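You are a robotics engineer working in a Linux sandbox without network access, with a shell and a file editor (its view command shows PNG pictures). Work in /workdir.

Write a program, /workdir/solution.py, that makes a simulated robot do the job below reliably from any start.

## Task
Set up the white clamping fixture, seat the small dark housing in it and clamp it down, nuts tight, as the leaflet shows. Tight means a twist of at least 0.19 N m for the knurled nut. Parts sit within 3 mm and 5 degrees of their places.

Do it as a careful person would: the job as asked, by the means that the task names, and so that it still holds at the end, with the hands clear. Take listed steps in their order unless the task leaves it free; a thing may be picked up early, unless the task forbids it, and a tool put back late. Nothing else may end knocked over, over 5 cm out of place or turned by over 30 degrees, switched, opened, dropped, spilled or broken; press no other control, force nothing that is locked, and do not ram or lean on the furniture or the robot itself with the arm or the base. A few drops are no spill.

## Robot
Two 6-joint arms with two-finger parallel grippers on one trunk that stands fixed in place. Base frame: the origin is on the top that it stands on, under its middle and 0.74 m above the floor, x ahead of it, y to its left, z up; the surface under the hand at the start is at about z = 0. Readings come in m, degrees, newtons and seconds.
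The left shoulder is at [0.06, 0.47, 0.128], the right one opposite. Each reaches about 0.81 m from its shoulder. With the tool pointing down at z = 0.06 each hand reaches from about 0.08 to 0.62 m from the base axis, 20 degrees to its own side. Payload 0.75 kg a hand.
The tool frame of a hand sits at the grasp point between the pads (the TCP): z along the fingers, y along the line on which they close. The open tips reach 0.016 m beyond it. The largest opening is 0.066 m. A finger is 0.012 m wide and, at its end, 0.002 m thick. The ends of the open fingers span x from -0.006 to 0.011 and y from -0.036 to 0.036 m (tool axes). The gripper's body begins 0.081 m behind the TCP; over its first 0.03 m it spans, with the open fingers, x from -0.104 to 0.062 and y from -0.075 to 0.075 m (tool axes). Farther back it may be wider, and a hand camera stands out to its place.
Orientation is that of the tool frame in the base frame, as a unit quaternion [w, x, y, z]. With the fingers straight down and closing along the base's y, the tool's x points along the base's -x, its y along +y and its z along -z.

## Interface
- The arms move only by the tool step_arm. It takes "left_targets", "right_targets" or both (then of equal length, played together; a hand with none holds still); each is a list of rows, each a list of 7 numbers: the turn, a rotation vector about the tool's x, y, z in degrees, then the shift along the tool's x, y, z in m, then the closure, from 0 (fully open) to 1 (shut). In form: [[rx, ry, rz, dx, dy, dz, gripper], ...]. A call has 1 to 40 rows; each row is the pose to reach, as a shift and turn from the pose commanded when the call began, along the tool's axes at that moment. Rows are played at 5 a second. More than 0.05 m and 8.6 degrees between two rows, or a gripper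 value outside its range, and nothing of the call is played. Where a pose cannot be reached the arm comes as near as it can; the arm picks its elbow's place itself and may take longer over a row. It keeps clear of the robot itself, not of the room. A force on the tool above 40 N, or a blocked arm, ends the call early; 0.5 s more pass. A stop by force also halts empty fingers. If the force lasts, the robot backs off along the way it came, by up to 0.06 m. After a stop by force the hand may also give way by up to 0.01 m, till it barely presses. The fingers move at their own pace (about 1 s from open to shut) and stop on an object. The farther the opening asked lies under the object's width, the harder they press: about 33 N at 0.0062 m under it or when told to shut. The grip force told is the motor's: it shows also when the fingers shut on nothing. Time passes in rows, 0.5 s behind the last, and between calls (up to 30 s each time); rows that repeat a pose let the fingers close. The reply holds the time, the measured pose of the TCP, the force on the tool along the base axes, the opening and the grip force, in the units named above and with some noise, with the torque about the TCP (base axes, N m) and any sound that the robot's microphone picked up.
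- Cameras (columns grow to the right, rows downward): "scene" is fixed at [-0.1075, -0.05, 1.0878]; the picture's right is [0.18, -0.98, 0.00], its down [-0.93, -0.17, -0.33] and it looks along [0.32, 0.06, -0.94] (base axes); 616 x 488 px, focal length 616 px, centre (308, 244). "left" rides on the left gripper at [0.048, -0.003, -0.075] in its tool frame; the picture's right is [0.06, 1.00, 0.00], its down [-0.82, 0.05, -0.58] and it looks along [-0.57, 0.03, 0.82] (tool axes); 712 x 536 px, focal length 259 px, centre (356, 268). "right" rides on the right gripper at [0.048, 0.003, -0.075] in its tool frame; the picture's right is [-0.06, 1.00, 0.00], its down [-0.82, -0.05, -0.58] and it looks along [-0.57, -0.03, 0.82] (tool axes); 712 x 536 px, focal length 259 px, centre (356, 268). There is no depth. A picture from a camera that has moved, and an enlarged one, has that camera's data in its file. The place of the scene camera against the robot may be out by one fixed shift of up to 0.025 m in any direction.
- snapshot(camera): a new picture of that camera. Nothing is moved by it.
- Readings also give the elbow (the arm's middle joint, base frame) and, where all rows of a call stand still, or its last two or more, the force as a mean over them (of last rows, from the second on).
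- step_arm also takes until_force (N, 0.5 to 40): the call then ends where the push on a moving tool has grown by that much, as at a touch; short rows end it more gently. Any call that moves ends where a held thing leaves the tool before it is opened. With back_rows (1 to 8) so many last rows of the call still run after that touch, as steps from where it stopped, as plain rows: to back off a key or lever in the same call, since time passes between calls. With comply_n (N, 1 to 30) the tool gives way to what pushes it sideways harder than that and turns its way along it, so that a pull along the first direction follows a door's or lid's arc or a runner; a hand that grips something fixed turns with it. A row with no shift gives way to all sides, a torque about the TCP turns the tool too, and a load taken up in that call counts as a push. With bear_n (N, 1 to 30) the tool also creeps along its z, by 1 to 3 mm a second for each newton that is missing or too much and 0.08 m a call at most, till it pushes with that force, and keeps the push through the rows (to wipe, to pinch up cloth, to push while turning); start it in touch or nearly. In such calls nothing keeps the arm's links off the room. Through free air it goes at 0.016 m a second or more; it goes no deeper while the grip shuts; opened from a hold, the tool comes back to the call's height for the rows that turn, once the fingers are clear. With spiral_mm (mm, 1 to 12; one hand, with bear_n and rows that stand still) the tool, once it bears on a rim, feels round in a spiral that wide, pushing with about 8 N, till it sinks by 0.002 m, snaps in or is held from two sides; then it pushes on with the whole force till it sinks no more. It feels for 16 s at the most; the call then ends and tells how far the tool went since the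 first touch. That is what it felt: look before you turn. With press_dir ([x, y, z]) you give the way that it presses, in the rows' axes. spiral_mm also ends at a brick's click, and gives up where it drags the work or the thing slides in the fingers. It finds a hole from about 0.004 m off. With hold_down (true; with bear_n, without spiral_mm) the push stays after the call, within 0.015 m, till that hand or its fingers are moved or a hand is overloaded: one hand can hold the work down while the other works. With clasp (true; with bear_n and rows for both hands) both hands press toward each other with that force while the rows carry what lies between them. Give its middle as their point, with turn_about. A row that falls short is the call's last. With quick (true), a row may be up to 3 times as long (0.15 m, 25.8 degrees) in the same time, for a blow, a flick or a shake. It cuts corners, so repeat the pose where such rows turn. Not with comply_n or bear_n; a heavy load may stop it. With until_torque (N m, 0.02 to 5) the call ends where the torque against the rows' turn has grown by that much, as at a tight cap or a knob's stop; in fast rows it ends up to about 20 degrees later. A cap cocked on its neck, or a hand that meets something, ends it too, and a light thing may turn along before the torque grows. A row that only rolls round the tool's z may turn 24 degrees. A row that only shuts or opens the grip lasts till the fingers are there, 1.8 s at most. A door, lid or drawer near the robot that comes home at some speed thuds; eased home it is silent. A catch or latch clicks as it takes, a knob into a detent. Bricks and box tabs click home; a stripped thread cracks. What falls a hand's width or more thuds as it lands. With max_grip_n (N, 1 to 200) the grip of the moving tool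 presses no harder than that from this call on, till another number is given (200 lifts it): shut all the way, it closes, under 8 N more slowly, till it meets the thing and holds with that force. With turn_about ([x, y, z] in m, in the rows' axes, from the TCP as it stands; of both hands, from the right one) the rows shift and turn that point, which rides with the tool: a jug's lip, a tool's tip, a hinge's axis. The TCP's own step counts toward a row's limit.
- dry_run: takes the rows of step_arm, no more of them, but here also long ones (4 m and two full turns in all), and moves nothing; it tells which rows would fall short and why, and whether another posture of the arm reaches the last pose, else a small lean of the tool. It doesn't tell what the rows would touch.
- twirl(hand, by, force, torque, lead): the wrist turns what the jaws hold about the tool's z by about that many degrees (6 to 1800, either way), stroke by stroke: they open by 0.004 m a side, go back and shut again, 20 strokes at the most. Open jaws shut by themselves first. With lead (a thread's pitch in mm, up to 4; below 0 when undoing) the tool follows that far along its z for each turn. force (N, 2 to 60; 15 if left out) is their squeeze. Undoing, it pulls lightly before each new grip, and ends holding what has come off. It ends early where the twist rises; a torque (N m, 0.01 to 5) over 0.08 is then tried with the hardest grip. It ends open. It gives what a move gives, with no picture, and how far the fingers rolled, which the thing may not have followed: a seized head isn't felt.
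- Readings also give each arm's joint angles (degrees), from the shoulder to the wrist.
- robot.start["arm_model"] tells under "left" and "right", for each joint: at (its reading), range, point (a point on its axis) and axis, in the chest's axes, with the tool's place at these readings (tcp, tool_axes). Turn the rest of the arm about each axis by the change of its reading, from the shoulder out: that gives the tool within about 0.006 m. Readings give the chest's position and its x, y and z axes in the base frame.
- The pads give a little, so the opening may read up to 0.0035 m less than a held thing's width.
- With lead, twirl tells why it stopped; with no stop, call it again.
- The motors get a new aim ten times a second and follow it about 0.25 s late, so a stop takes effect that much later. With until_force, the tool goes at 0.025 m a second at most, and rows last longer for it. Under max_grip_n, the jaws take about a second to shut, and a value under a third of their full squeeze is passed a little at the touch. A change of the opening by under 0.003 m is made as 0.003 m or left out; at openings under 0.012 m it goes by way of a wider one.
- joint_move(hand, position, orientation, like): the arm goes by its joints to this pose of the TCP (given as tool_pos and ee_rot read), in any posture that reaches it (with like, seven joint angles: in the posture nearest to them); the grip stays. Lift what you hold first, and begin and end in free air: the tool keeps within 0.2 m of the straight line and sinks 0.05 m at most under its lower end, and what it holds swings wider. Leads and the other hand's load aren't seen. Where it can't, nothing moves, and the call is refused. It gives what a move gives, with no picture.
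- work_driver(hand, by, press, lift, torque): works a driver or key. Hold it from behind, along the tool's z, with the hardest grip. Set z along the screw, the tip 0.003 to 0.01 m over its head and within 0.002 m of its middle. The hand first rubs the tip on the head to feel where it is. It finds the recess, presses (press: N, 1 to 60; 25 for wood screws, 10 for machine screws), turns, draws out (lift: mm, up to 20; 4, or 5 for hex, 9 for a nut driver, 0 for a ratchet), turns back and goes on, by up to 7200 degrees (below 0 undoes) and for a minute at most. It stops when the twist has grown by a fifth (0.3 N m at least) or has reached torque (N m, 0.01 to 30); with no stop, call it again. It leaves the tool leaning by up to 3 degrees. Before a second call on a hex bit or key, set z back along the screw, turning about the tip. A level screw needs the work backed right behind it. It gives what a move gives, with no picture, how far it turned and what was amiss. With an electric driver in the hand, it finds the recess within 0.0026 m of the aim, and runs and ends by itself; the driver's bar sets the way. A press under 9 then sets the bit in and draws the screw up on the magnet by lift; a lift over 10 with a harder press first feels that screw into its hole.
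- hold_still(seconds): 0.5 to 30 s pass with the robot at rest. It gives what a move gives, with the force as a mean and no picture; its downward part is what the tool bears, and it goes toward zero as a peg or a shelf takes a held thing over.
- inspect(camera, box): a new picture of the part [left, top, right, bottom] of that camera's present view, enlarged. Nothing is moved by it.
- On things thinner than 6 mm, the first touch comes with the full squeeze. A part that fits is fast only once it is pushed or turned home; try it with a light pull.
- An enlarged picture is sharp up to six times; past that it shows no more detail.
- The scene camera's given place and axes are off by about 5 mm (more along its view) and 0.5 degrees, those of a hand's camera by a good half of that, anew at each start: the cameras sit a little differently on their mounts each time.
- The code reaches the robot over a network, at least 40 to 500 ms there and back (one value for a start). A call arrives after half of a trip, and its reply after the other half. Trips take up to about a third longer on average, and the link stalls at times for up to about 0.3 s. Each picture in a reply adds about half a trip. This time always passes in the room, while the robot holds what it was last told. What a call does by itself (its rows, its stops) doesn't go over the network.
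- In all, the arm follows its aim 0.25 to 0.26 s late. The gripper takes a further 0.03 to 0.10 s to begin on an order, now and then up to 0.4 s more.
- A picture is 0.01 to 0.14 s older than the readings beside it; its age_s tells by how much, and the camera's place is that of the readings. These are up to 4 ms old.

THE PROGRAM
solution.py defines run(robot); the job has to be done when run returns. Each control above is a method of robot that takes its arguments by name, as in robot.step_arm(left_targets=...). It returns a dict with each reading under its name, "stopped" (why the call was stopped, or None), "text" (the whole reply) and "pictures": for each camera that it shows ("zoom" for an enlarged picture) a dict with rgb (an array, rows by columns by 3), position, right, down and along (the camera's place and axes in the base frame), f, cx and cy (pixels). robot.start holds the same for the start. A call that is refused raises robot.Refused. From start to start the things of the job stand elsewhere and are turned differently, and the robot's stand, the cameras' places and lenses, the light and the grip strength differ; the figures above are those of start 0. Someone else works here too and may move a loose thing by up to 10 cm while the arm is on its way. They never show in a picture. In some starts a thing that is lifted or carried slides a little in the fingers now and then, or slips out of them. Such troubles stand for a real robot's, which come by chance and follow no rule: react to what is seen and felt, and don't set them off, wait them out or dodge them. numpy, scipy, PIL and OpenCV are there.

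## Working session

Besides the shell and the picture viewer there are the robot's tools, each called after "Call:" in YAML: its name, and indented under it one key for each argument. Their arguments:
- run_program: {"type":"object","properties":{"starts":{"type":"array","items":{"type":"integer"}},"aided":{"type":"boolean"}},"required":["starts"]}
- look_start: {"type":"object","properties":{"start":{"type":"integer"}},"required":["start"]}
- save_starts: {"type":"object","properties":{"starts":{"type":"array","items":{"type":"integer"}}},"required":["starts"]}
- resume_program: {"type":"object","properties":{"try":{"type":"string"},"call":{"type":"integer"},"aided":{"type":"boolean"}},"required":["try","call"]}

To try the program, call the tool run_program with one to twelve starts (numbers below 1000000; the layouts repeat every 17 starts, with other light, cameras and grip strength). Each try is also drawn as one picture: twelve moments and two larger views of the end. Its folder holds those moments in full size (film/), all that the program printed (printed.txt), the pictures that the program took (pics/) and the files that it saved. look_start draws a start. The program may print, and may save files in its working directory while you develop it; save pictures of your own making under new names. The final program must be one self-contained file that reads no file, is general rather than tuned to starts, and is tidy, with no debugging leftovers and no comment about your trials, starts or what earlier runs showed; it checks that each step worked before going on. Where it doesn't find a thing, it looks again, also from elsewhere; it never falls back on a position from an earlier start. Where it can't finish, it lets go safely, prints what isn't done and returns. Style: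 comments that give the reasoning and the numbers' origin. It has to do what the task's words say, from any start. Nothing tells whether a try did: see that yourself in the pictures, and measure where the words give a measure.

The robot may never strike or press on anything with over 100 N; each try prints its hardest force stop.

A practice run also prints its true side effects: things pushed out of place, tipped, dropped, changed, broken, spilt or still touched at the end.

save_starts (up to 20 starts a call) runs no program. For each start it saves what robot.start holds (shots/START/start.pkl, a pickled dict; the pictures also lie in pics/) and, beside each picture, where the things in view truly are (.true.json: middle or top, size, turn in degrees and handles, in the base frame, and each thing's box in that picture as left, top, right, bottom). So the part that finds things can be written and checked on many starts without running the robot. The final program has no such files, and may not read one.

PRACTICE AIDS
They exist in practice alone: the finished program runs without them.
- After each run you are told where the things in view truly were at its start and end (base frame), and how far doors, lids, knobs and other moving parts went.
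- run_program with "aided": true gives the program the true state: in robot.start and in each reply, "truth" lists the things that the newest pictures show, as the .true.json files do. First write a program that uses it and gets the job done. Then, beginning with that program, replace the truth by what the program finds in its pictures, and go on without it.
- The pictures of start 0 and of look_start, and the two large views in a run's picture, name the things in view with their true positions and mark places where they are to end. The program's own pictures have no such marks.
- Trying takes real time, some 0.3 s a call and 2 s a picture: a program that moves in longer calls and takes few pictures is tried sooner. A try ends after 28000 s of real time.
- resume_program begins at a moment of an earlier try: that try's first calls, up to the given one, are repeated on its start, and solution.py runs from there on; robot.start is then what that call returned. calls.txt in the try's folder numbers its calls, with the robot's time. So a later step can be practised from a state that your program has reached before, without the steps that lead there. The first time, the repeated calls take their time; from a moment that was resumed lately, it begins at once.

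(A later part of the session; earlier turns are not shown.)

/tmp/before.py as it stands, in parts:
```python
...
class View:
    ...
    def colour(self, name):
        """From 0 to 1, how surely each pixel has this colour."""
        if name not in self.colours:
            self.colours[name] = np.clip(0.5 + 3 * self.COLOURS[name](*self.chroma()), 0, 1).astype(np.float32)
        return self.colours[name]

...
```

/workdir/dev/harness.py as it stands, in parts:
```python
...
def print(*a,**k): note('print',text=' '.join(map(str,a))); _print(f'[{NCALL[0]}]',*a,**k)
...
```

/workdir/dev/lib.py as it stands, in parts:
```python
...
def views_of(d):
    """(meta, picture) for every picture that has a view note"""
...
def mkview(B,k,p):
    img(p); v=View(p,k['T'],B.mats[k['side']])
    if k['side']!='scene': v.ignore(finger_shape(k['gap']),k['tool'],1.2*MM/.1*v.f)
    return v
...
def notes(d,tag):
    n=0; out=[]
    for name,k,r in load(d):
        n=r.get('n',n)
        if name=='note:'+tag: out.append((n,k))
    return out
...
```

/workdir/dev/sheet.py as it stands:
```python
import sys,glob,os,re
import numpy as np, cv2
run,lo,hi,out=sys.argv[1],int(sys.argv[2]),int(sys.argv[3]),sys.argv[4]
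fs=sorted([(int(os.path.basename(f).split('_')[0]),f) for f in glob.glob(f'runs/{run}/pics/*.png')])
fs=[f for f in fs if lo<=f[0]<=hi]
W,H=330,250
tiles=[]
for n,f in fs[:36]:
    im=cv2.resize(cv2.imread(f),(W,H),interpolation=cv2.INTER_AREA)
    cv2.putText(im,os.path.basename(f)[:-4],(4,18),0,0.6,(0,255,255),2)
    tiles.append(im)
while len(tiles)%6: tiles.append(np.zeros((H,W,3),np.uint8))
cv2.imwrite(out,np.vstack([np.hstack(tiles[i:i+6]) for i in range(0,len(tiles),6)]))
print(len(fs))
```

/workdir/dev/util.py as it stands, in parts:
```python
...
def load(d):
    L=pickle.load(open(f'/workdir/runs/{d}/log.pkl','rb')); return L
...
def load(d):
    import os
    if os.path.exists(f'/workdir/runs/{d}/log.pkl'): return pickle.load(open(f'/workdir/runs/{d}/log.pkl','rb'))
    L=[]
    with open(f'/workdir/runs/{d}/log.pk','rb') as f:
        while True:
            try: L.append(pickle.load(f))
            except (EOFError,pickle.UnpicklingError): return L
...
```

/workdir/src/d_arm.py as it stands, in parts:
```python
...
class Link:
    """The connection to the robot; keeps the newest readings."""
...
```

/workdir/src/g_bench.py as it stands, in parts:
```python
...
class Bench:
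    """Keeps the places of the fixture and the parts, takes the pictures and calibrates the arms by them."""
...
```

View /tmp/a.png

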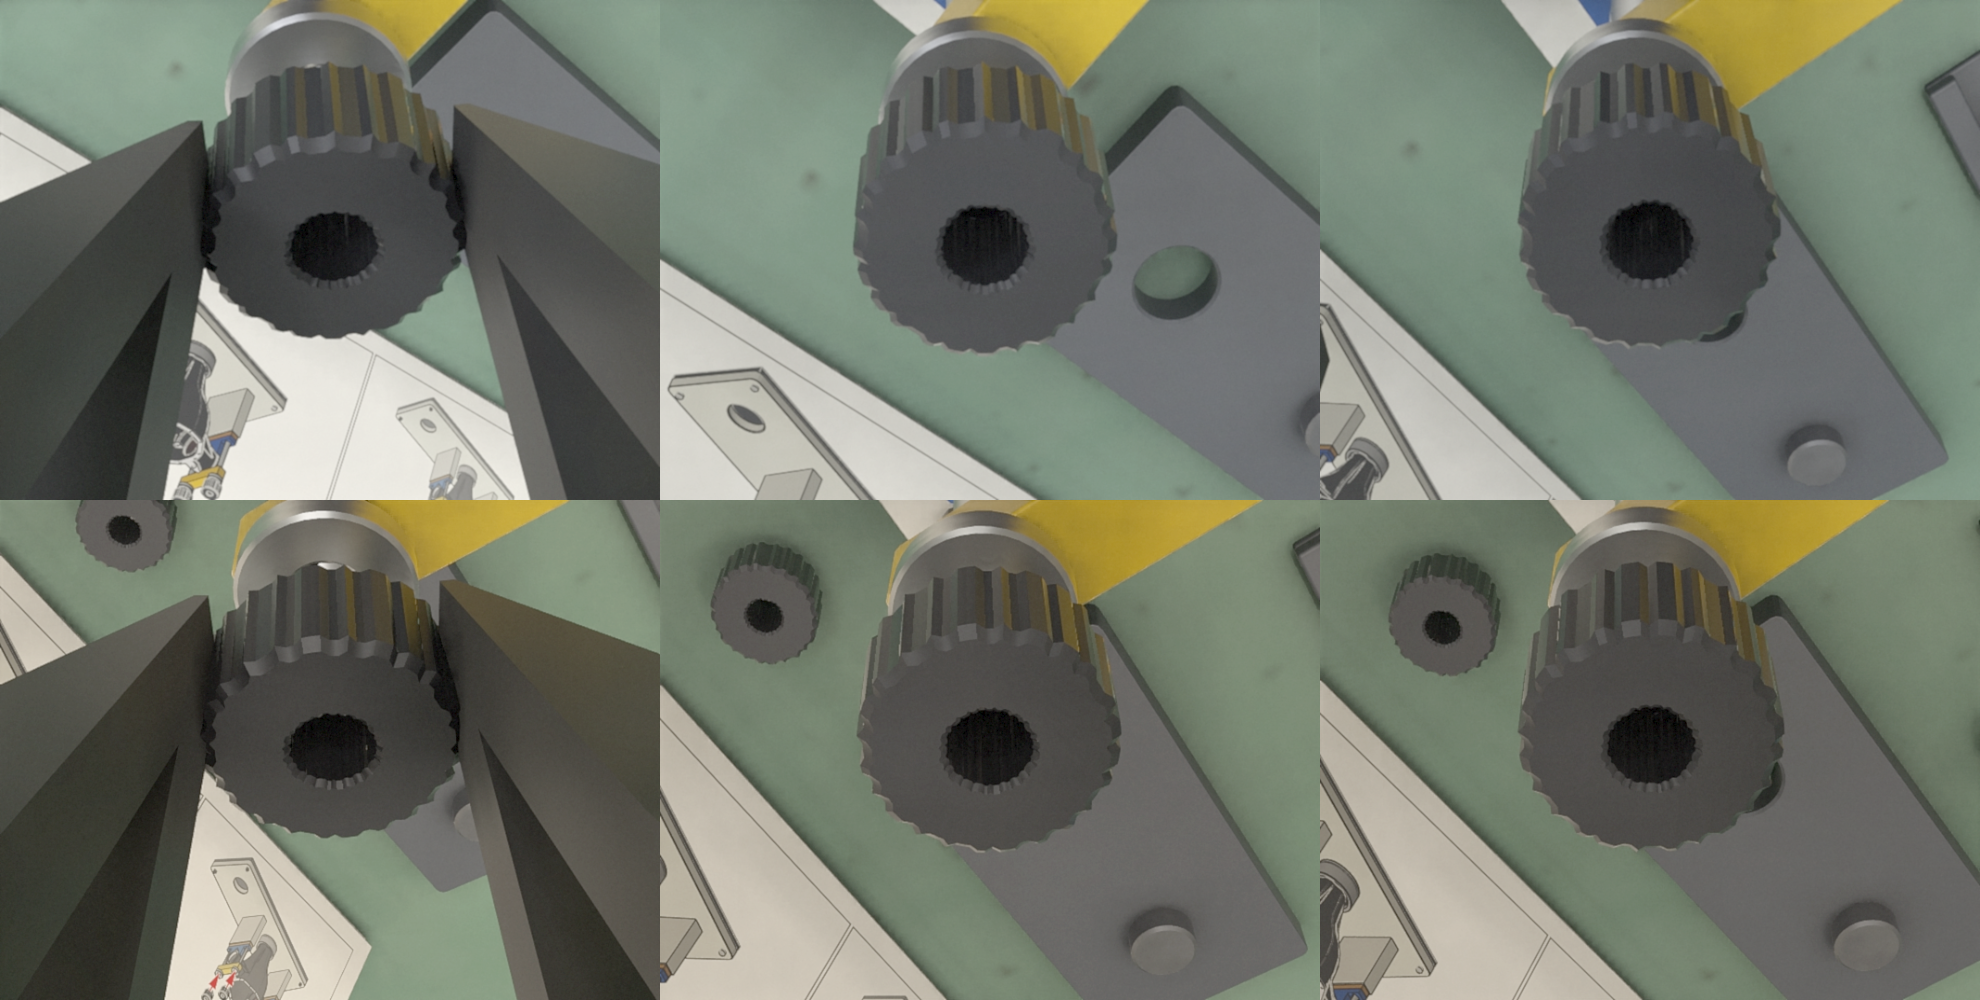

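```bash
cd /workdir/dev; cat > t96.py <<'E'
from lib import *
import multiprocessing as mp, os
def one(d):
    L=load(d); out=[]; on=False; cnt=0
    for n,k,r in L:
        if n=='note:confirm' and k['kind']=='knurled nut': on=True; cnt=0; out.append('\n   ')
        if on and n=='step_arm':
            s='left' if 'left_targets' in k else 'right'
            rows=np.array(k[s+'_targets'])
            tag='S' if 'until_torque' in k else 'O' if (len(rows)>3 and rows[-1,6]==1 and rows[0,6]<1) else 'm'
            out.append(f"{tag}{r[s+'_tool_pos'][2]*1000:.1f}/{r[s+'_contact_force'][2]:.0f}")
        if on and n=='note:stroke':
            cnt+=1; out.append(f"[{k['tip'][2]:.0f},{k['gap']:.0f}]")
            if cnt==4: on=False
    return d+' '.join(out)
ds=[f'039_start{s}' for s in (79,80,81,82,83,84,75)]
with mp.Pool(2) as P:
    for s in P.map(one,ds): print(s)
E
timeout 100 python t96.py; sed -n '/    def follow/,/    def trim/p' ../src/d_arm.py
```

```text
039_start79
    m212.5/2 m186.4/-0 m189.5/-0 m189.3/0 m189.2/-2 m184.0/0 m187.3/-0 O188.1/-0 S185.5/4 [169,23] O181.3/0 S181.0/-3 [165,23] O179.9/1 S180.0/-2 [164,23] O182.6/-0 S181.4/2 [165,23] 
    m282.8/1 m208.0/2 m207.8/1 m185.7/-0 m186.0/-0 m187.2/0 O189.5/2 S189.4/0 [173,23] O189.1/0 S188.7/0 [173,23] O190.1/2 S189.2/2 [173,23] O190.4/0 S189.7/-0 [174,23] 
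    m206.5/1 m205.0/0 m183.0/1 O182.9/0 S181.6/-2 [164,25] O182.0/0 S181.1/-0 [164,24] O183.9/0 S182.5/-1 [165,23] O182.5/0 S181.6/-0 [164,23] 
    m210.3/1 m183.8/0 O184.0/-0 S183.0/-0 [166,23] O183.5/-0 S182.6/0 [165,23] O183.5/0 S182.6/-1 [165,23] O183.3/0 S182.3/0 [165,23]
039_start80
    m204.7/0 m204.7/-2 m184.7/-2 m184.9/-3 O182.1/1 S181.3/0 [166,23] O180.3/3 S179.6/1 [165,23] O176.9/0 S173.8/-2 [159,21] O174.2/1 S173.1/0 [158,21] 
    m281.0/0 m210.7/1 m204.6/2 m184.0/1 m184.3/-1 O182.2/-0 S181.6/-0 [166,23] O184.8/4 S183.6/6 [168,23] O181.2/0 S180.6/0 [165,23] O183.1/2 S182.1/0 [166,23] 
    m209.7/-0 m209.8/0 m183.4/1 m183.4/0 m183.6/-0 m183.8/-1 m184.0/-1 O184.4/1 S183.5/0 [166,23] O183.8/0 S182.8/-1 [165,23] O182.4/0 S181.5/-3 [164,23] O182.7/0 S181.8/0 [164,23] 
    m214.2/1 m214.2/-0 m184.6/-1 O184.5/1 S183.3/0 [166,25] O183.3/-0 S182.5/0 [165,25] O182.7/1 S181.5/-0 [164,25] O181.8/0 S181.0/-0 [164,24]
039_start81
    m203.7/1 m203.8/-1 m179.8/0 m179.6/-0 O178.8/-0 S177.6/1 [162,22] O179.0/-0 S178.4/-0 [163,23] O179.6/-0 S178.6/0 [163,23] O180.1/0 S179.1/0 [164,23] 
    m207.5/-1 m207.5/1 m183.9/1 m183.7/1 m182.1/0 O182.2/-0 S180.9/-1 [165,25] O181.8/0 S180.6/0 [165,25] O181.9/-0 S181.0/0 [165,25] O181.5/0 S180.6/0 [165,24] 
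    m208.9/0 m202.0/1 m180.7/-2 m181.1/1 m179.2/0 m179.0/-2 m182.5/-2 O177.3/2 S174.6/-4 [158,20] O176.5/3 S175.0/-1 [159,21] O176.8/1 S174.9/-1 [158,21] O176.0/0 S174.3/0 [158,21] 
    m206.2/1 m204.7/-0 m207.8/-0 m182.8/-2 O182.2/0 S184.9/1 [168,23] O184.4/-0 S183.4/1 [166,23] O182.0/-0 S181.0/-0 [164,23] O182.6/1 S181.8/-2 [165,23]
039_start82
    m203.6/1 m214.3/-1 m209.5/1 m176.0/2 m174.4/-0 m179.1/2 m179.8/0 m179.7/-0 m176.4/-0 O175.1/-1 S174.3/-4 [160,21] O175.6/-1 S173.9/-6 [160,21] O184.5/3 S182.5/5 [168,23] O182.8/4 S181.7/1 [168,23] 
    m286.8/0 m214.9/-1 m174.3/-0 m177.2/-2 O178.7/1 S176.1/1 [162,21] O178.6/2 S177.6/1 [164,23] O174.8/-0 S173.8/1 [160,21] O174.0/3 S172.7/-0 [159,21] 
    m212.5/-1 m185.0/1 O185.9/0 S185.0/2 [167,23] O186.7/-1 S186.0/0 [168,23] O186.4/1 S185.3/-0 [167,23] O186.4/1 S185.4/0 [167,23] 
    m211.1/0 m210.8/-0 m211.1/1 m185.2/0 O184.6/1 S183.5/1 [166,23] O183.7/-0 S183.1/0 [165,23] O183.5/0 S182.7/-0 [165,23] O183.1/-0 S181.9/-1 [164,23]
039_start83
    m214.3/2 m218.6/2 m184.6/-3 m185.1/-1 m178.6/1 O187.4/3 S185.6/0 [172,23] O178.1/0 S174.8/1 [161,21] O179.7/-2 S179.3/2 [165,23] O189.2/0 S187.5/-0 [173,23] 
    m278.4/0 m64.3/-1 m43.3/0 m22.4/-0 m22.6/1 m36.0/-1 m48.2/-1 m206.8/2 m201.2/-1 m204.5/0 m201.1/-2 m201.4/-1 m205.2/-2 m205.6/2 m190.5/7 m190.4/-2 m224.5/-1 m224.1/-0 
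    m282.3/1 m213.5/-2 m214.0/-1 m179.8/-2 m177.4/1 m177.0/-0 m177.0/0 O180.9/0 S179.4/5 [166,23] O178.1/0 S177.1/1 [164,23] O180.3/1 S179.5/4 [166,23] O180.4/1 S179.6/0 [166,23] 
    m205.0/3 m204.5/-0 m182.3/1 O181.4/-1 S180.4/-2 [164,25] O180.7/0 S179.9/-2 [164,25] O180.5/-0 S179.8/0 [163,24] O180.5/0 S179.5/-0 [163,23] 
    m209.5/1 m209.0/-1 m209.1/-0 m183.5/1 m181.5/-0 m181.7/-0 m181.9/0 m181.8/0 O182.1/-0 S181.2/-1 [165,25] O181.6/-0 S180.7/1 [164,25] O181.2/0 S180.3/1 [164,25] O181.6/-0 S180.8/-3 [164,25]
039_start84
    m204.8/2 m179.7/2 O176.6/1 S176.9/2 [161,22] O177.1/-0 S180.2/1 [164,20] O181.6/0 S177.1/-2 [161,21] O178.6/0 S175.7/-0 [160,21] 
    m210.2/-1 m183.0/2 m183.1/-2 O186.2/1 S185.6/1 [169,23] O185.0/-0 S184.3/-0 [168,23] O184.7/2 S183.9/0 [168,23] O182.4/-1 S182.1/0 [166,23] 
    m206.0/1 m206.2/-1 m206.5/0 m180.4/0 m180.3/-0 O180.5/0 S179.7/-0 [166,23] O180.2/1 S179.3/-0 [166,23] O180.1/-0 S179.0/0 [166,23] O180.0/-0 S179.3/0 [166,23] 
    m208.1/1 m208.0/0 m182.1/1 m181.5/2 O180.8/2 S179.6/1 [166,24] O179.9/-1 S179.0/-0 [165,23] O179.7/-0 S178.8/-1 [165,23] O178.9/-0 S178.4/-1 [165,23]
039_start75
    m203.9/1 m201.8/-0 m182.7/1 O184.2/1 S182.9/5 [166,23] O178.2/-1 S176.5/0 [160,21] O182.3/0 S181.8/2 [165,23] O186.5/-0 S184.9/-0 [168,23] 
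    m282.1/-0 m215.6/1 m186.0/-2 m186.2/1 O184.1/-0 S183.3/0 [167,23] O181.2/3 S180.8/1 [164,23] O177.6/1 S176.3/-4 [160,21] O179.7/0 S178.7/1 [162,23] 
    m207.2/2 m206.9/0 m183.2/0 m183.2/-0 m183.5/-0 m183.5/1 m184.0/-1 m183.8/2 O184.0/0 S183.1/-0 [165,25] O183.5/-0 S182.4/-0 [165,25] O183.3/-0 S182.2/1 [165,25] O182.9/0 S182.3/-0 [165,23] 
    m210.6/-1 m184.6/1 m184.7/0 m184.9/0 m184.9/0 O184.7/2 S183.7/0 [166,23] O184.1/-1 S183.0/-0 [165,23] O183.3/0 S182.5/0 [165,23] O183.4/-0 S182.1/0 [164,23]
    def follow(self, path, step=0.035, turn=6.5 * DEG, gap=None, free=True):
        """Moves through these joint readings, each aim leading by the joint's lag. Returns why it stopped, or None.

        free: nothing is touched on the way, so what is left over at the end can be learnt from.
        """
        start = anchor = self.joints()
        rows = self.pace(np.vstack([start, path]), step, turn)
        way, travel, lead, aims = np.zeros(6), np.zeros(6), self.aim - start, []
        for q, band, droop in zip(rows, self.band(rows), self.droop(rows)):
            moving = np.abs(q - anchor) > 0.04 * DEG
            travel = np.where(moving, np.where(np.sign(q - anchor) == way, travel, 0) + np.abs(q - anchor), travel)
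            way = np.where(moving, np.sign(q - anchor), way)
            anchor = np.where(moving, q, anchor)
            lead = np.where(way != 0, self.bias + droop + way * band, lead)
            aims.append(np.clip(q + lead, self.low - 1.3 * DEG, self.high + 1.3 * DEG))
        # An aim that stays ahead makes its joint creep on, so most of that lead is taken back on arrival.
        stopped = self.play(aims + [aims[-1], aims[-1] - 0.7 * way * band], gap)
        if free and not stopped:
            missed = np.clip(rows[-1] - self.joints(), -DEG, DEG)
            note('lag', side=self.side, lead=self.aim - self.joints(), held=self.part and self.part.kind.name, q=rows[-1], missed=missed, way=way, travel=travel, bias=self.bias, band=band, known=self.aim_known, step=step)  # DEV
            self.bias = self.bias + 0.6 * missed * (travel > 0.5 * DEG)
        return stopped

    def line(self, T, step=0.02, **options):
        return self.follow(self.straight(T), step, **options)

    def lower(self, point, z, tolerance):
        """Lowers a point of the tool by a few mm to this level, or till it meets something.

        Waist and elbow rest, as their friction would throw it off its line. Where the shoulder stops short with
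        nothing under the tool, its aim is put further ahead.
        """
        T, moving = self.tool(), [1, 3, 4, 5]
        T = raised(T, z - apply(T, point)[2])
        for _ in range(4):
            q = self.joints()
            for _ in range(2):
                error = np.r_[difference(T, self.tool(q))[2], apply(T, point) - apply(self.tool(q), point)]
                q[moving] += np.linalg.solve(self.jacobian(q, point)[2:, moving], error)
            if self.ease(q) < 0 or length(difference(self.tool(q), T)[:3]) > 4 * DEG:
                q = self.straight(T)[-1]
            stopped = self.follow([q], 0.004, free=False)
            note('lower', short=(apply(self.tool(), point)[2] - z) / MM, F=self.read('contact_force')[2])  # DEV
            if stopped or apply(self.tool(), point)[2] < z + tolerance or self.read('contact_force')[2] > self.TOUCH:
                return stopped
            self.bias[1] += min((q - self.joints())[1], 0.35 * DEG)
        return None

    def trim(self, T, point, tolerance):
```

```bash
cd /workdir/dev; cat > t97.py <<'E'
from lib import *
import multiprocessing as mp, os
def one(d):
    L=load(d); out=[]; on=False; cnt=0; k2=0
    for n,k,r in L:
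        if n=='note:confirm' and k['kind']=='knurled nut': k2+=1; on=k2<=1; cnt=0
        if on and n=='step_arm':
            s='left' if 'left_targets' in k else 'right'
            rows=np.array(k[s+'_targets'])
            tag='S' if 'until_torque' in k else 'O' if (len(rows)>3 and rows[-1,6]==1 and rows[0,6]<1) else 'm'
            out.append(f"\n  {tag} t{r['time']:.1f} z{r[s+'_tool_pos'][2]*1000:.1f} {np.array(r[s+'_joint angles'][:5])} F{np.array(r[s+'_contact_force'])} dz{rows[-1,5]*1000:.1f}")
        if on and n=='note:stroke':
            cnt+=1
            if cnt==6: on=False
    return d+' '.join(out)
ds=[f'039_start{s}' for s in (82,83,84,75)]
with mp.Pool(2) as P:
    for s in P.map(one,ds): print(s)
E
timeout 100 python t97.py
cat > t98.py <<'E'
from lib import *
import multiprocessing as mp, os
def one(d):
    L,st,V=views_of(d); B=Bench(Link(types.SimpleNamespace(start=st))); out=[]
    byn={p['n']:(k,p) for k,p in V}
    for n,k in notes(d,'confirm'):
        if k['kind']=='knurled nut':
            kk,p=byn[n]; v=mkview(B,kk,p)
            c=np.array(v.size)/2; g=v.smooth[...,1]; yy,xx=np.indices(g.shape)
            ins=(np.hypot(xx-c[0],yy-c[1])<0.17*v.size[0])
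            out.append(f"{np.median(g[ins])/np.average(g,weights=v.colour('mat')+1e-9):.2f}({v.colour('mat').mean():.2f},{k['support']:.2f})")
    return d+' '+' '.join(out)
ds=[f'039_start{s}' for s in range(75,87)]
with mp.Pool(2) as P:
    for s in P.map(one,ds): print(s)
E
timeout 100 python t98.py
```

```text
039_start82
  m t966.3 z203.6 [54.2 45.4  0.  24.4 -2.1] F[ 2.4 -3.   1. ] dz0.7 
  m t967.6 z214.3 [54.2 44.9  0.  23.  -1.9] F[-2.5  4.1 -1.1] dz-0.0 
  m t969.0 z209.5 [54.2 45.   0.  23.8 -1.9] F[ 2.6 -4.3  1.3] dz-0.0 
  m t971.3 z176.0 [54.3 46.6  0.  27.2 -2.1] F[ 3.7 -5.   2.3] dz28.5 
  m t972.6 z174.4 [54.3 46.1  0.  28.5 -2. ] F[ 1.1 -1.2 -0.4] dz-0.0 
  m t973.9 z179.1 [54.3 46.1  0.  27.7 -2.3] F[ 2.4 -3.6  1.6] dz-0.0 
  m t975.2 z179.8 [54.3 46.   0.  27.5 -2. ] F[ 2.2 -1.7  0.2] dz-0.0 
  m t976.6 z179.7 [54.3 46.   0.  27.5 -2.4] F[-0.5  0.5 -0.3] dz-0.0 
  m t977.9 z176.4 [54.3 46.   0.  28.2 -2.4] F[ 0.5 -1.5 -0.3] dz-0.0 
  O t981.4 z175.1 [54.3 45.6  0.  29.1 -2.2] F[-1.1  2.4 -1.2] dz0.0 
  S t984.9 z174.3 [54.4 46.3  0.  28.  -2.1] F[-2.3  3.7 -4.4] dz0.0 
  O t990.0 z175.6 [54.4 46.1  0.  28.2 -2.3] F[ 3.7 -4.4 -0.6] dz0.0 
  S t993.5 z173.9 [54.3 46.3  0.  28.3 -2.1] F[-0.3 -1.4 -6. ] dz0.0 
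  O t998.6 z184.5 [54.3 45.9  0.  27.  -2.1] F[ 3.4 -4.2  3.4] dz0.0 
  S t1002.7 z182.5 [54.3 45.4  0.  28.2 -2.1] F[ 2.2 -3.8  4.9] dz0.0 
  O t1007.8 z182.8 [54.3 45.1  0.  28.8 -2.1] F[ 2.8 -3.3  4.4] dz0.0 
  S t1012.1 z181.7 [54.3 46.1  0.  27.1 -2.2] F[-0.4  1.2  0.6] dz0.0 
  O t1017.6 z176.7 [54.3 46.   0.  28.2 -2.1] F[ 3.1 -4.6 -0.4] dz0.0 
  S t1021.1 z177.8 [54.3 46.   0.  28.  -2.1] F[ 2.8 -4.   2.2] dz0.0 
  O t1026.3 z175.6 [54.4 45.7  0.  29.  -2.3] F[-0.4  1.6 -1. ] dz0.0 
  S t1030.2 z177.2 [54.3 46.2  0.  27.8 -2.1] F[ 2.3 -2.7  3.1] dz0.0
039_start83
  m t988.4 z214.3 [54.2 43.9  0.  25.2 -1.1] F[ 3.4 -4.2  2.3] dz-6.4 
  m t989.8 z218.6 [54.1 43.8  0.  24.4 -0.9] F[ 2.3 -2.2  2.1] dz-0.0 
  m t992.5 z184.6 [54.1 44.7  0.  29.3 -1.2] F[-3.1  3.3 -2.8] dz32.7 
  m t993.8 z185.1 [54.1 44.7  0.  29.2 -0.9] F[ 0.9 -1.  -0.9] dz-0.0 
  m t995.2 z178.6 [54.1 44.8  0.  30.3 -0.9] F[ 3.1 -6.5  1.1] dz-0.0 
  O t998.5 z187.4 [54.1 44.7  0.  28.7 -0.9] F[ 2.2 -2.1  2.7] dz0.0 
  S t1003.2 z185.6 [54.1 44.6  0.  29.2 -0.9] F[-3.3  2.2  0.3] dz0.0 
  O t1008.4 z178.1 [54.1 44.8  0.  30.3 -0.8] F[ 3.6 -4.8  0.5] dz0.0 
  S t1013.6 z174.8 [54.  45.5  0.  29.5 -0.7] F[ 3.6 -4.3  0.6] dz0.0 
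  O t1018.7 z179.7 [54.  45.1  0.  29.5 -0.8] F[-2.8  4.6 -2.5] dz0.0 
  S t1023.5 z179.3 [54.1 44.4  0.  30.8 -0.8] F[ 4.3 -3.7  2.2] dz0.0 
  O t1029.0 z189.2 [54.1 44.6  0.  28.6 -0.9] F[-1.2  1.3  0.2] dz0.0 
  S t1033.7 z187.5 [54.1 44.1  0.  29.8 -0.9] F[-0.8  2.3 -0.3] dz0.0 
  O t1038.8 z184.5 [54.1 44.3  0.  30.  -0.9] F[ 3.  -2.6  0. ] dz0.0 
  S t1043.5 z182.0 [54.  45.1  0.  29.  -0.8] F[-1.1 -0.5  3.8] dz0.0 
  O t1048.7 z183.4 [54.1 44.7  0.  29.4 -0.8] F[ 2.  -2.4  0.5] dz0.0 
  S t1053.4 z181.9 [54.1 44.6  0.  30.  -0.9] F[-2.6  1.9 -2.2] dz0.0
039_start84
  m t917.3 z204.8 [53.3 44.7  0.  25.3 -0.1] F[ 4.1 -4.8  2.2] dz2.8 
  m t919.5 z179.7 [53.3 46.8  0.  26.1 -0.1] F[ 2.9 -4.   1.9] dz29.1 
  O t922.9 z176.6 [53.3 46.7  0.  26.9 -0.1] F[-0.1 -0.4  0.7] dz0.0 
  S t926.2 z176.9 [53.3 46.8  0.  26.6 -0.2] F[ 3.4 -4.2  2.4] dz0.0 
  O t931.6 z177.1 [53.2 46.5  0.  27.2 -0.1] F[-2.   3.5 -0.1] dz0.0 
  S t935.0 z180.2 [53.3 46.6  0.  26.4 -0.1] F[ 0.8 -1.1  0.8] dz0.0 
  O t939.8 z181.6 [53.3 46.6  0.  26.  -0.2] F[-4.   4.1  0.1] dz0.0 
  S t943.2 z177.1 [53.2 46.5  0.  27.1  0. ] F[-3.2  3.6 -2.4] dz0.0 
  O t948.8 z178.6 [53.3 46.4  0.  27.  -0.2] F[-0.8  3.   0.1] dz0.0 
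  S t952.2 z175.7 [53.3 46.8  0.  26.7 -0.1] F[ 0.7 -0.2 -0.3] dz0.0 
  O t957.6 z174.2 [53.3 46.4  0.  27.8 -0.2] F[ 0.3 -0.3  0.6] dz0.0 
  S t962.1 z173.0 [53.3 46.5  0.  27.9  0. ] F[ 1.3 -1.8 -1.7] dz0.0 
  O t967.3 z184.4 [53.3 46.8  0.  25.2 -0.1] F[-2.9  5.1 -0.1] dz0.0 
  S t971.5 z182.2 [53.3 46.4  0.  26.3  0. ] F[ 2.3 -2.7  4.4] dz0.0
039_start75
  m t1124.3 z203.9 [53.8 45.8  0.  23.4 -1.8] F[ 1.8 -4.4  1.2] dz6.1 
  m t1125.7 z201.8 [53.8 45.7  0.  23.9 -1.5] F[-1.7  1.4 -0.3] dz-0.0 
  m t1127.8 z182.7 [54.  46.2  0.  26.6 -1.9] F[ 1.8 -3.7  0.6] dz23.5 
  O t1131.1 z184.2 [53.9 46.3  0.  26.1 -1.9] F[-1.7  3.   0.8] dz0.0 
  S t1134.7 z182.9 [54.  46.2  0.  26.6 -1.8] F[ 1.2 -2.1  4.6] dz0.0 
  O t1139.6 z178.2 [54.  46.4  0.  27.1 -1.8] F[ 1.7 -2.7 -1. ] dz0.0 
  S t1143.0 z176.5 [54.  46.9  0.  26.6 -1.8] F[ 4.1 -4.5  0.5] dz0.0 
  O t1148.3 z182.3 [53.9 46.5  0.  26.1 -1.7] F[ 0.8 -0.1  0.4] dz0.0 
  S t1151.9 z181.8 [54.  46.4  0.  26.4 -1.8] F[0.3 0.3 1.8] dz0.0 
  O t1156.8 z186.5 [53.9 46.4  0.  25.5 -1.8] F[-2.5  4.1 -0.3] dz0.0 
  S t1160.7 z184.9 [54.  46.3  0.  26.1 -1.9] F[-0.5  0.1 -0.4] dz0.0 
  O t1165.8 z184.2 [54.  46.3  0.  26.2 -1.9] F[-0.3  0.9  0.3] dz0.0 
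  S t1169.6 z183.2 [54.  46.7  0.  25.6 -1.8] F[ 1.9 -1.   3.2] dz0.0 
  O t1175.2 z181.5 [54.  46.6  0.  26.2 -1.7] F[ 3.2 -5.   1.1] dz0.0 
  S t1179.0 z181.3 [54.  46.4  0.  26.6 -1.8] F[-0.3 -0.7  0.5] dz0.0
039_start75 0.52(0.34,0.83) 0.44(0.30,0.88) 0.38(0.38,0.95) 0.40(0.44,0.84)
039_start76 0.49(0.32,0.92) 0.44(0.71,0.88) 0.39(0.45,0.95) 0.44(0.06,0.89)
039_start77 0.53(0.36,0.86) 0.30(0.66,0.90) 0.91(0.06,0.34) 0.53(0.39,0.94) 0.43(0.10,0.93)
039_start78 0.49(0.25,0.90) 0.55(0.76,0.87) 0.63(0.11,0.83) 0.42(0.10,0.90)
039_start79 0.48(0.31,0.87) 0.38(0.29,0.82) 0.42(0.41,0.97) 0.49(0.57,0.89)
039_start80 0.56(0.14,0.86) 0.43(0.27,0.89) 0.24(0.11,0.91) 0.43(0.22,0.90)
039_start81 0.37(0.35,0.93) 0.57(0.33,0.92) 0.68(0.25,0.86) 0.50(0.09,0.93)
039_start82 0.44(0.34,0.85) 0.46(0.29,0.89) 0.40(0.47,0.97) 0.51(0.64,0.93)
039_start83 0.44(0.28,0.76) 0.71(0.06,0.43) 0.45(0.29,0.89) 0.39(0.39,0.93) 0.48(0.08,0.91)
039_start84 0.44(0.21,0.88) 0.51(0.38,0.94) 0.40(0.35,0.92) 0.52(0.10,0.91)
039_start85 0.57(0.32,0.92) 0.34(0.39,0.94) 0.38(0.61,0.93) 0.54(0.11,0.93)
039_start86 0.46(0.38,0.87) 0.54(0.22,0.91) 0.52(0.11,0.88) 0.45(0.12,0.93)
```

```bash
cd /workdir; python dev/sheet.py 040_start98 755 840 /tmp/c.png; sed -n '1,112p' src/g_bench.py; sed -n '125,160p' src/h_plan.py
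```

```text
43


# ---------------------------------------------------------------- what is known of the work place

class Bench:
    """Keeps the places of the fixture and the parts, takes the pictures and calibrates the arms by them."""

    def __init__(self, link):
        self.link = link
        self.arms = [Arm(link, side) for side in ('left', 'right')]
        self.mats = {name: mat_chroma(picture) for name, picture in link.robot.start['pictures'].items()}
        self.scene_lens = link.robot.start['pictures']['scene']
        self.scene_pose = camera_pose(self.scene_lens)
        self.fixture = None
        self.leaflet = pose(p=(0.12, 0.12, 0))  # in the fixture's frame
        self.sightings = []  # of the fixture: arm, joint readings, pose in the camera's frame, weight
        self.loose, self.placed = [], []
        self.mistaken = []  # finds that a close look did not bear out
        self.slipped = []  # parts that have left the hand, where they were last seen
        self.upset = False  # something has gone wrong, so a part may have toppled

    def things(self, without=()):
        """Shape and pose of all that stands on the bench."""
        fixed = [(STAND, pose())]
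        if self.fixture is not None:
            fixed += [(FIXTURE, self.fixture), (STATION, self.fixture), (LEAFLET, self.fixture @ self.leaflet)]
        return fixed + [(part.kind.shape, part.T) for part in self.loose + self.placed
                        if part not in without and part.held is None]

    def to_come(self):
        """The housing in its seat, which will stand in the hands' way more than any other part."""
        return [(HOUSING.shape, self.fixture @ seat.T) for seat in SEATS if seat.kind is HOUSING]

    def ground(self):
        return Relief([(FIXTURE, self.fixture), (STATION, self.fixture), (LEAFLET, self.fixture @ self.leaflet)])

    def spare(self, kind):
        """The loose parts of a kind, no more of them than there are."""
        missing = kind.count - sum(part.kind is kind for part in self.placed)
        return sorted((part for part in self.loose if part.kind is kind), key=lambda part: (part.doubts, -part.score))[:missing]

    def lacking(self, kinds):
        return [kind for kind in kinds
                if sum(part.kind is kind and not part.doubts for part in self.spare(kind) + self.placed) < kind.count]

    # -- pictures

    def look(self, arm, point=None, width=None):
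        """A picture from the hand; with a point, enlarged to show this width round it."""
        T = arm.tool() @ arm.camera_on_tool()
        window = None if point is None else View(arm.lens, T).window(point, width)
        view = View(self.link.picture(arm.side, window), T, self.mats[arm.side])
        view.ignore(finger_shape(arm.gap), arm.tool(), view.pixels_for([0.7], place(arm.tool()))[0])
        note('view', side=arm.side, q=arm.joints(), gap=arm.gap, T=T, tool=arm.tool())  # DEV
        return view

    def overview(self, point=None, width=None):
        window = None if point is None else View(self.scene_lens, self.scene_pose).window(point, width)
        view = View(self.link.picture('scene', window), self.scene_pose, self.mats['scene'])
        note('view', side='scene', T=self.scene_pose)  # DEV
        return view

    def survey(self):
        """Finds fixture and leaflet with the scene camera, and corrects that camera's place by the fixture.

        The arms stood elsewhere at the start, so the picture from then may show what they hide now.
        """
        self.scene_pose = camera_pose(self.scene_lens)
        views = self.overview(), View(self.scene_lens, self.scene_pose, self.mats['scene'])
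        fit = best_of(find_fixture(view, self.fixture) for view in views)
        note('survey', support=fit.support, T=fit.T)  # DEV
        # Other white things confirm up to 45 % of its outline. Where the hands have found it, a glimpse will do.
        if fit.support > (0.55 if self.fixture is None else 0.3):
            self.fixture = on_mat(fit.T) if self.fixture is None else self.fixture
            self.scene_pose = views[0].T = views[1].T = self.fixture @ inverse(fit.T) @ self.scene_pose
        if self.fixture is not None:
            leaflet = best_of(find_leaflet(view, self.fixture) for view in views)
            if leaflet.support > 0.4:  # an arm may hide half of it
                self.leaflet = inverse(self.fixture) @ leaflet.T

    def take_stock(self, view, kinds):
        """Adds the loose parts that a picture shows. The big, plain ones come first and then hide their lookalikes."""
        ground = self.ground()
        view.ignore(STAND, pose())
        view.ignore(LEAFLET, self.fixture @ self.leaflet)
        for part in self.placed:
            view.ignore(part.kind.shape, part.T)
        view.ignore(BOLTS, self.fixture, view.pixels_for([4], place(self.fixture))[0])
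        for kind in (HOUSING, PAD, SADDLE, BAR, PACKING, CUP, NUT, WASHER):
            for part in find_parts(view, kind, ground, self.upset) if kind in kinds else []:
                if (apply(inverse(self.fixture), place(part.T))[1] > NEXT_STATION * MM and part.T[0, 3] > BENCH_EDGE * MM
                        and ground.height(place(part.T)) < LOW):
                    self.add(part)
            for part in self.spare(kind):
                if kind is HOUSING:
                    view.ignore(kind.shape, part.T, view.pixels_for([6], place(part.T))[0])

    def add(self, part):
        """Of two finds in one place the surer one stays. Glaring brass passes for paint, but never paint for brass."""
        mistaken, slipped = ([other for other in earlier if other.kind is part.kind and apart(other.T, part.T) < 0.012]
                             for earlier in (self.mistaken, self.slipped))
        part.doubts, part.failed_grips = len(mistaken), [other.failed_grips[-1] for other in slipped]
        part.score *= 0.5 ** part.doubts
        if all(part.kind is PACKING if {part.kind, other.kind} == set(AMBER) else part.score > other.score
               for other in self.rivals(part)):
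            self.settle(part)

    def rivals(self, part):
        return [other for other in self.loose if apart(part.T, other.T) < (part.kind.width + other.kind.width) / 2 * 0.8
                + 0.015 * (part.kind is other.kind and not part.kind.round)]

    def settle(self, part):
def cheapest(tools, cost):
    index = np.unravel_index(cost.argmin(), cost.shape)
    return tools[index], cost[index]


def choose(bench, seat):
    """The arm and the part for a seat, what each of its grips costs later on, and which arm seats such a part best."""
    relief, held = Relief(bench.things()), inverse(grips(seat.kind))
    later = {arm: placings(arm, relief, seat, bench.fixture, held)[1].min(1) for arm in bench.arms}
    seater = min(bench.arms, key=lambda arm: later[arm].min())
    options = []
    for part in bench.spare(seat.kind):
        relief = Relief(bench.things(without=[part]))
        for arm in bench.arms:
            onward = np.minimum(later[arm], later[seater].min() + RELAY)
            cost = (picks(arm, relief, part)[1].min(1) + onward).min() + 10 * (arm is part.handed_over_by) + 6 * part.doubts
            options.append((cost, arm, part, onward))
    cost, arm, part, onward = min(options, key=lambda option: option[0], default=(np.inf,) * 4)
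    if not np.isfinite(cost):
        for part in bench.spare(seat.kind):
            bench.doubt(part)
        raise Trouble(f'no way to bring a {seat.kind.name} to its place')
    return arm, part, onward, seater, later[seater]


def hemmed_in(bench):
    """Of the parts that come after the housing, those that will be much harder to get at once it is seated."""
    housing, found = bench.spare(HOUSING), []
    for part in [part for kind in (BAR, WASHER, NUT) for part in bench.spare(kind) if apart(part.T, bench.fixture) < 0.22]:
        now = Relief(bench.things(without=[part]))
        then = Relief(bench.things(without=[part] + housing) + bench.to_come())
        cost, arm = min(((picks(arm, now, part)[1].min(), arm) for arm in bench.arms), key=lambda option: option[0])
        if min(picks(arm, then, part)[1].min() for arm in bench.arms) > cost + RELAY:
            found.append((arm, part))
    return found
```

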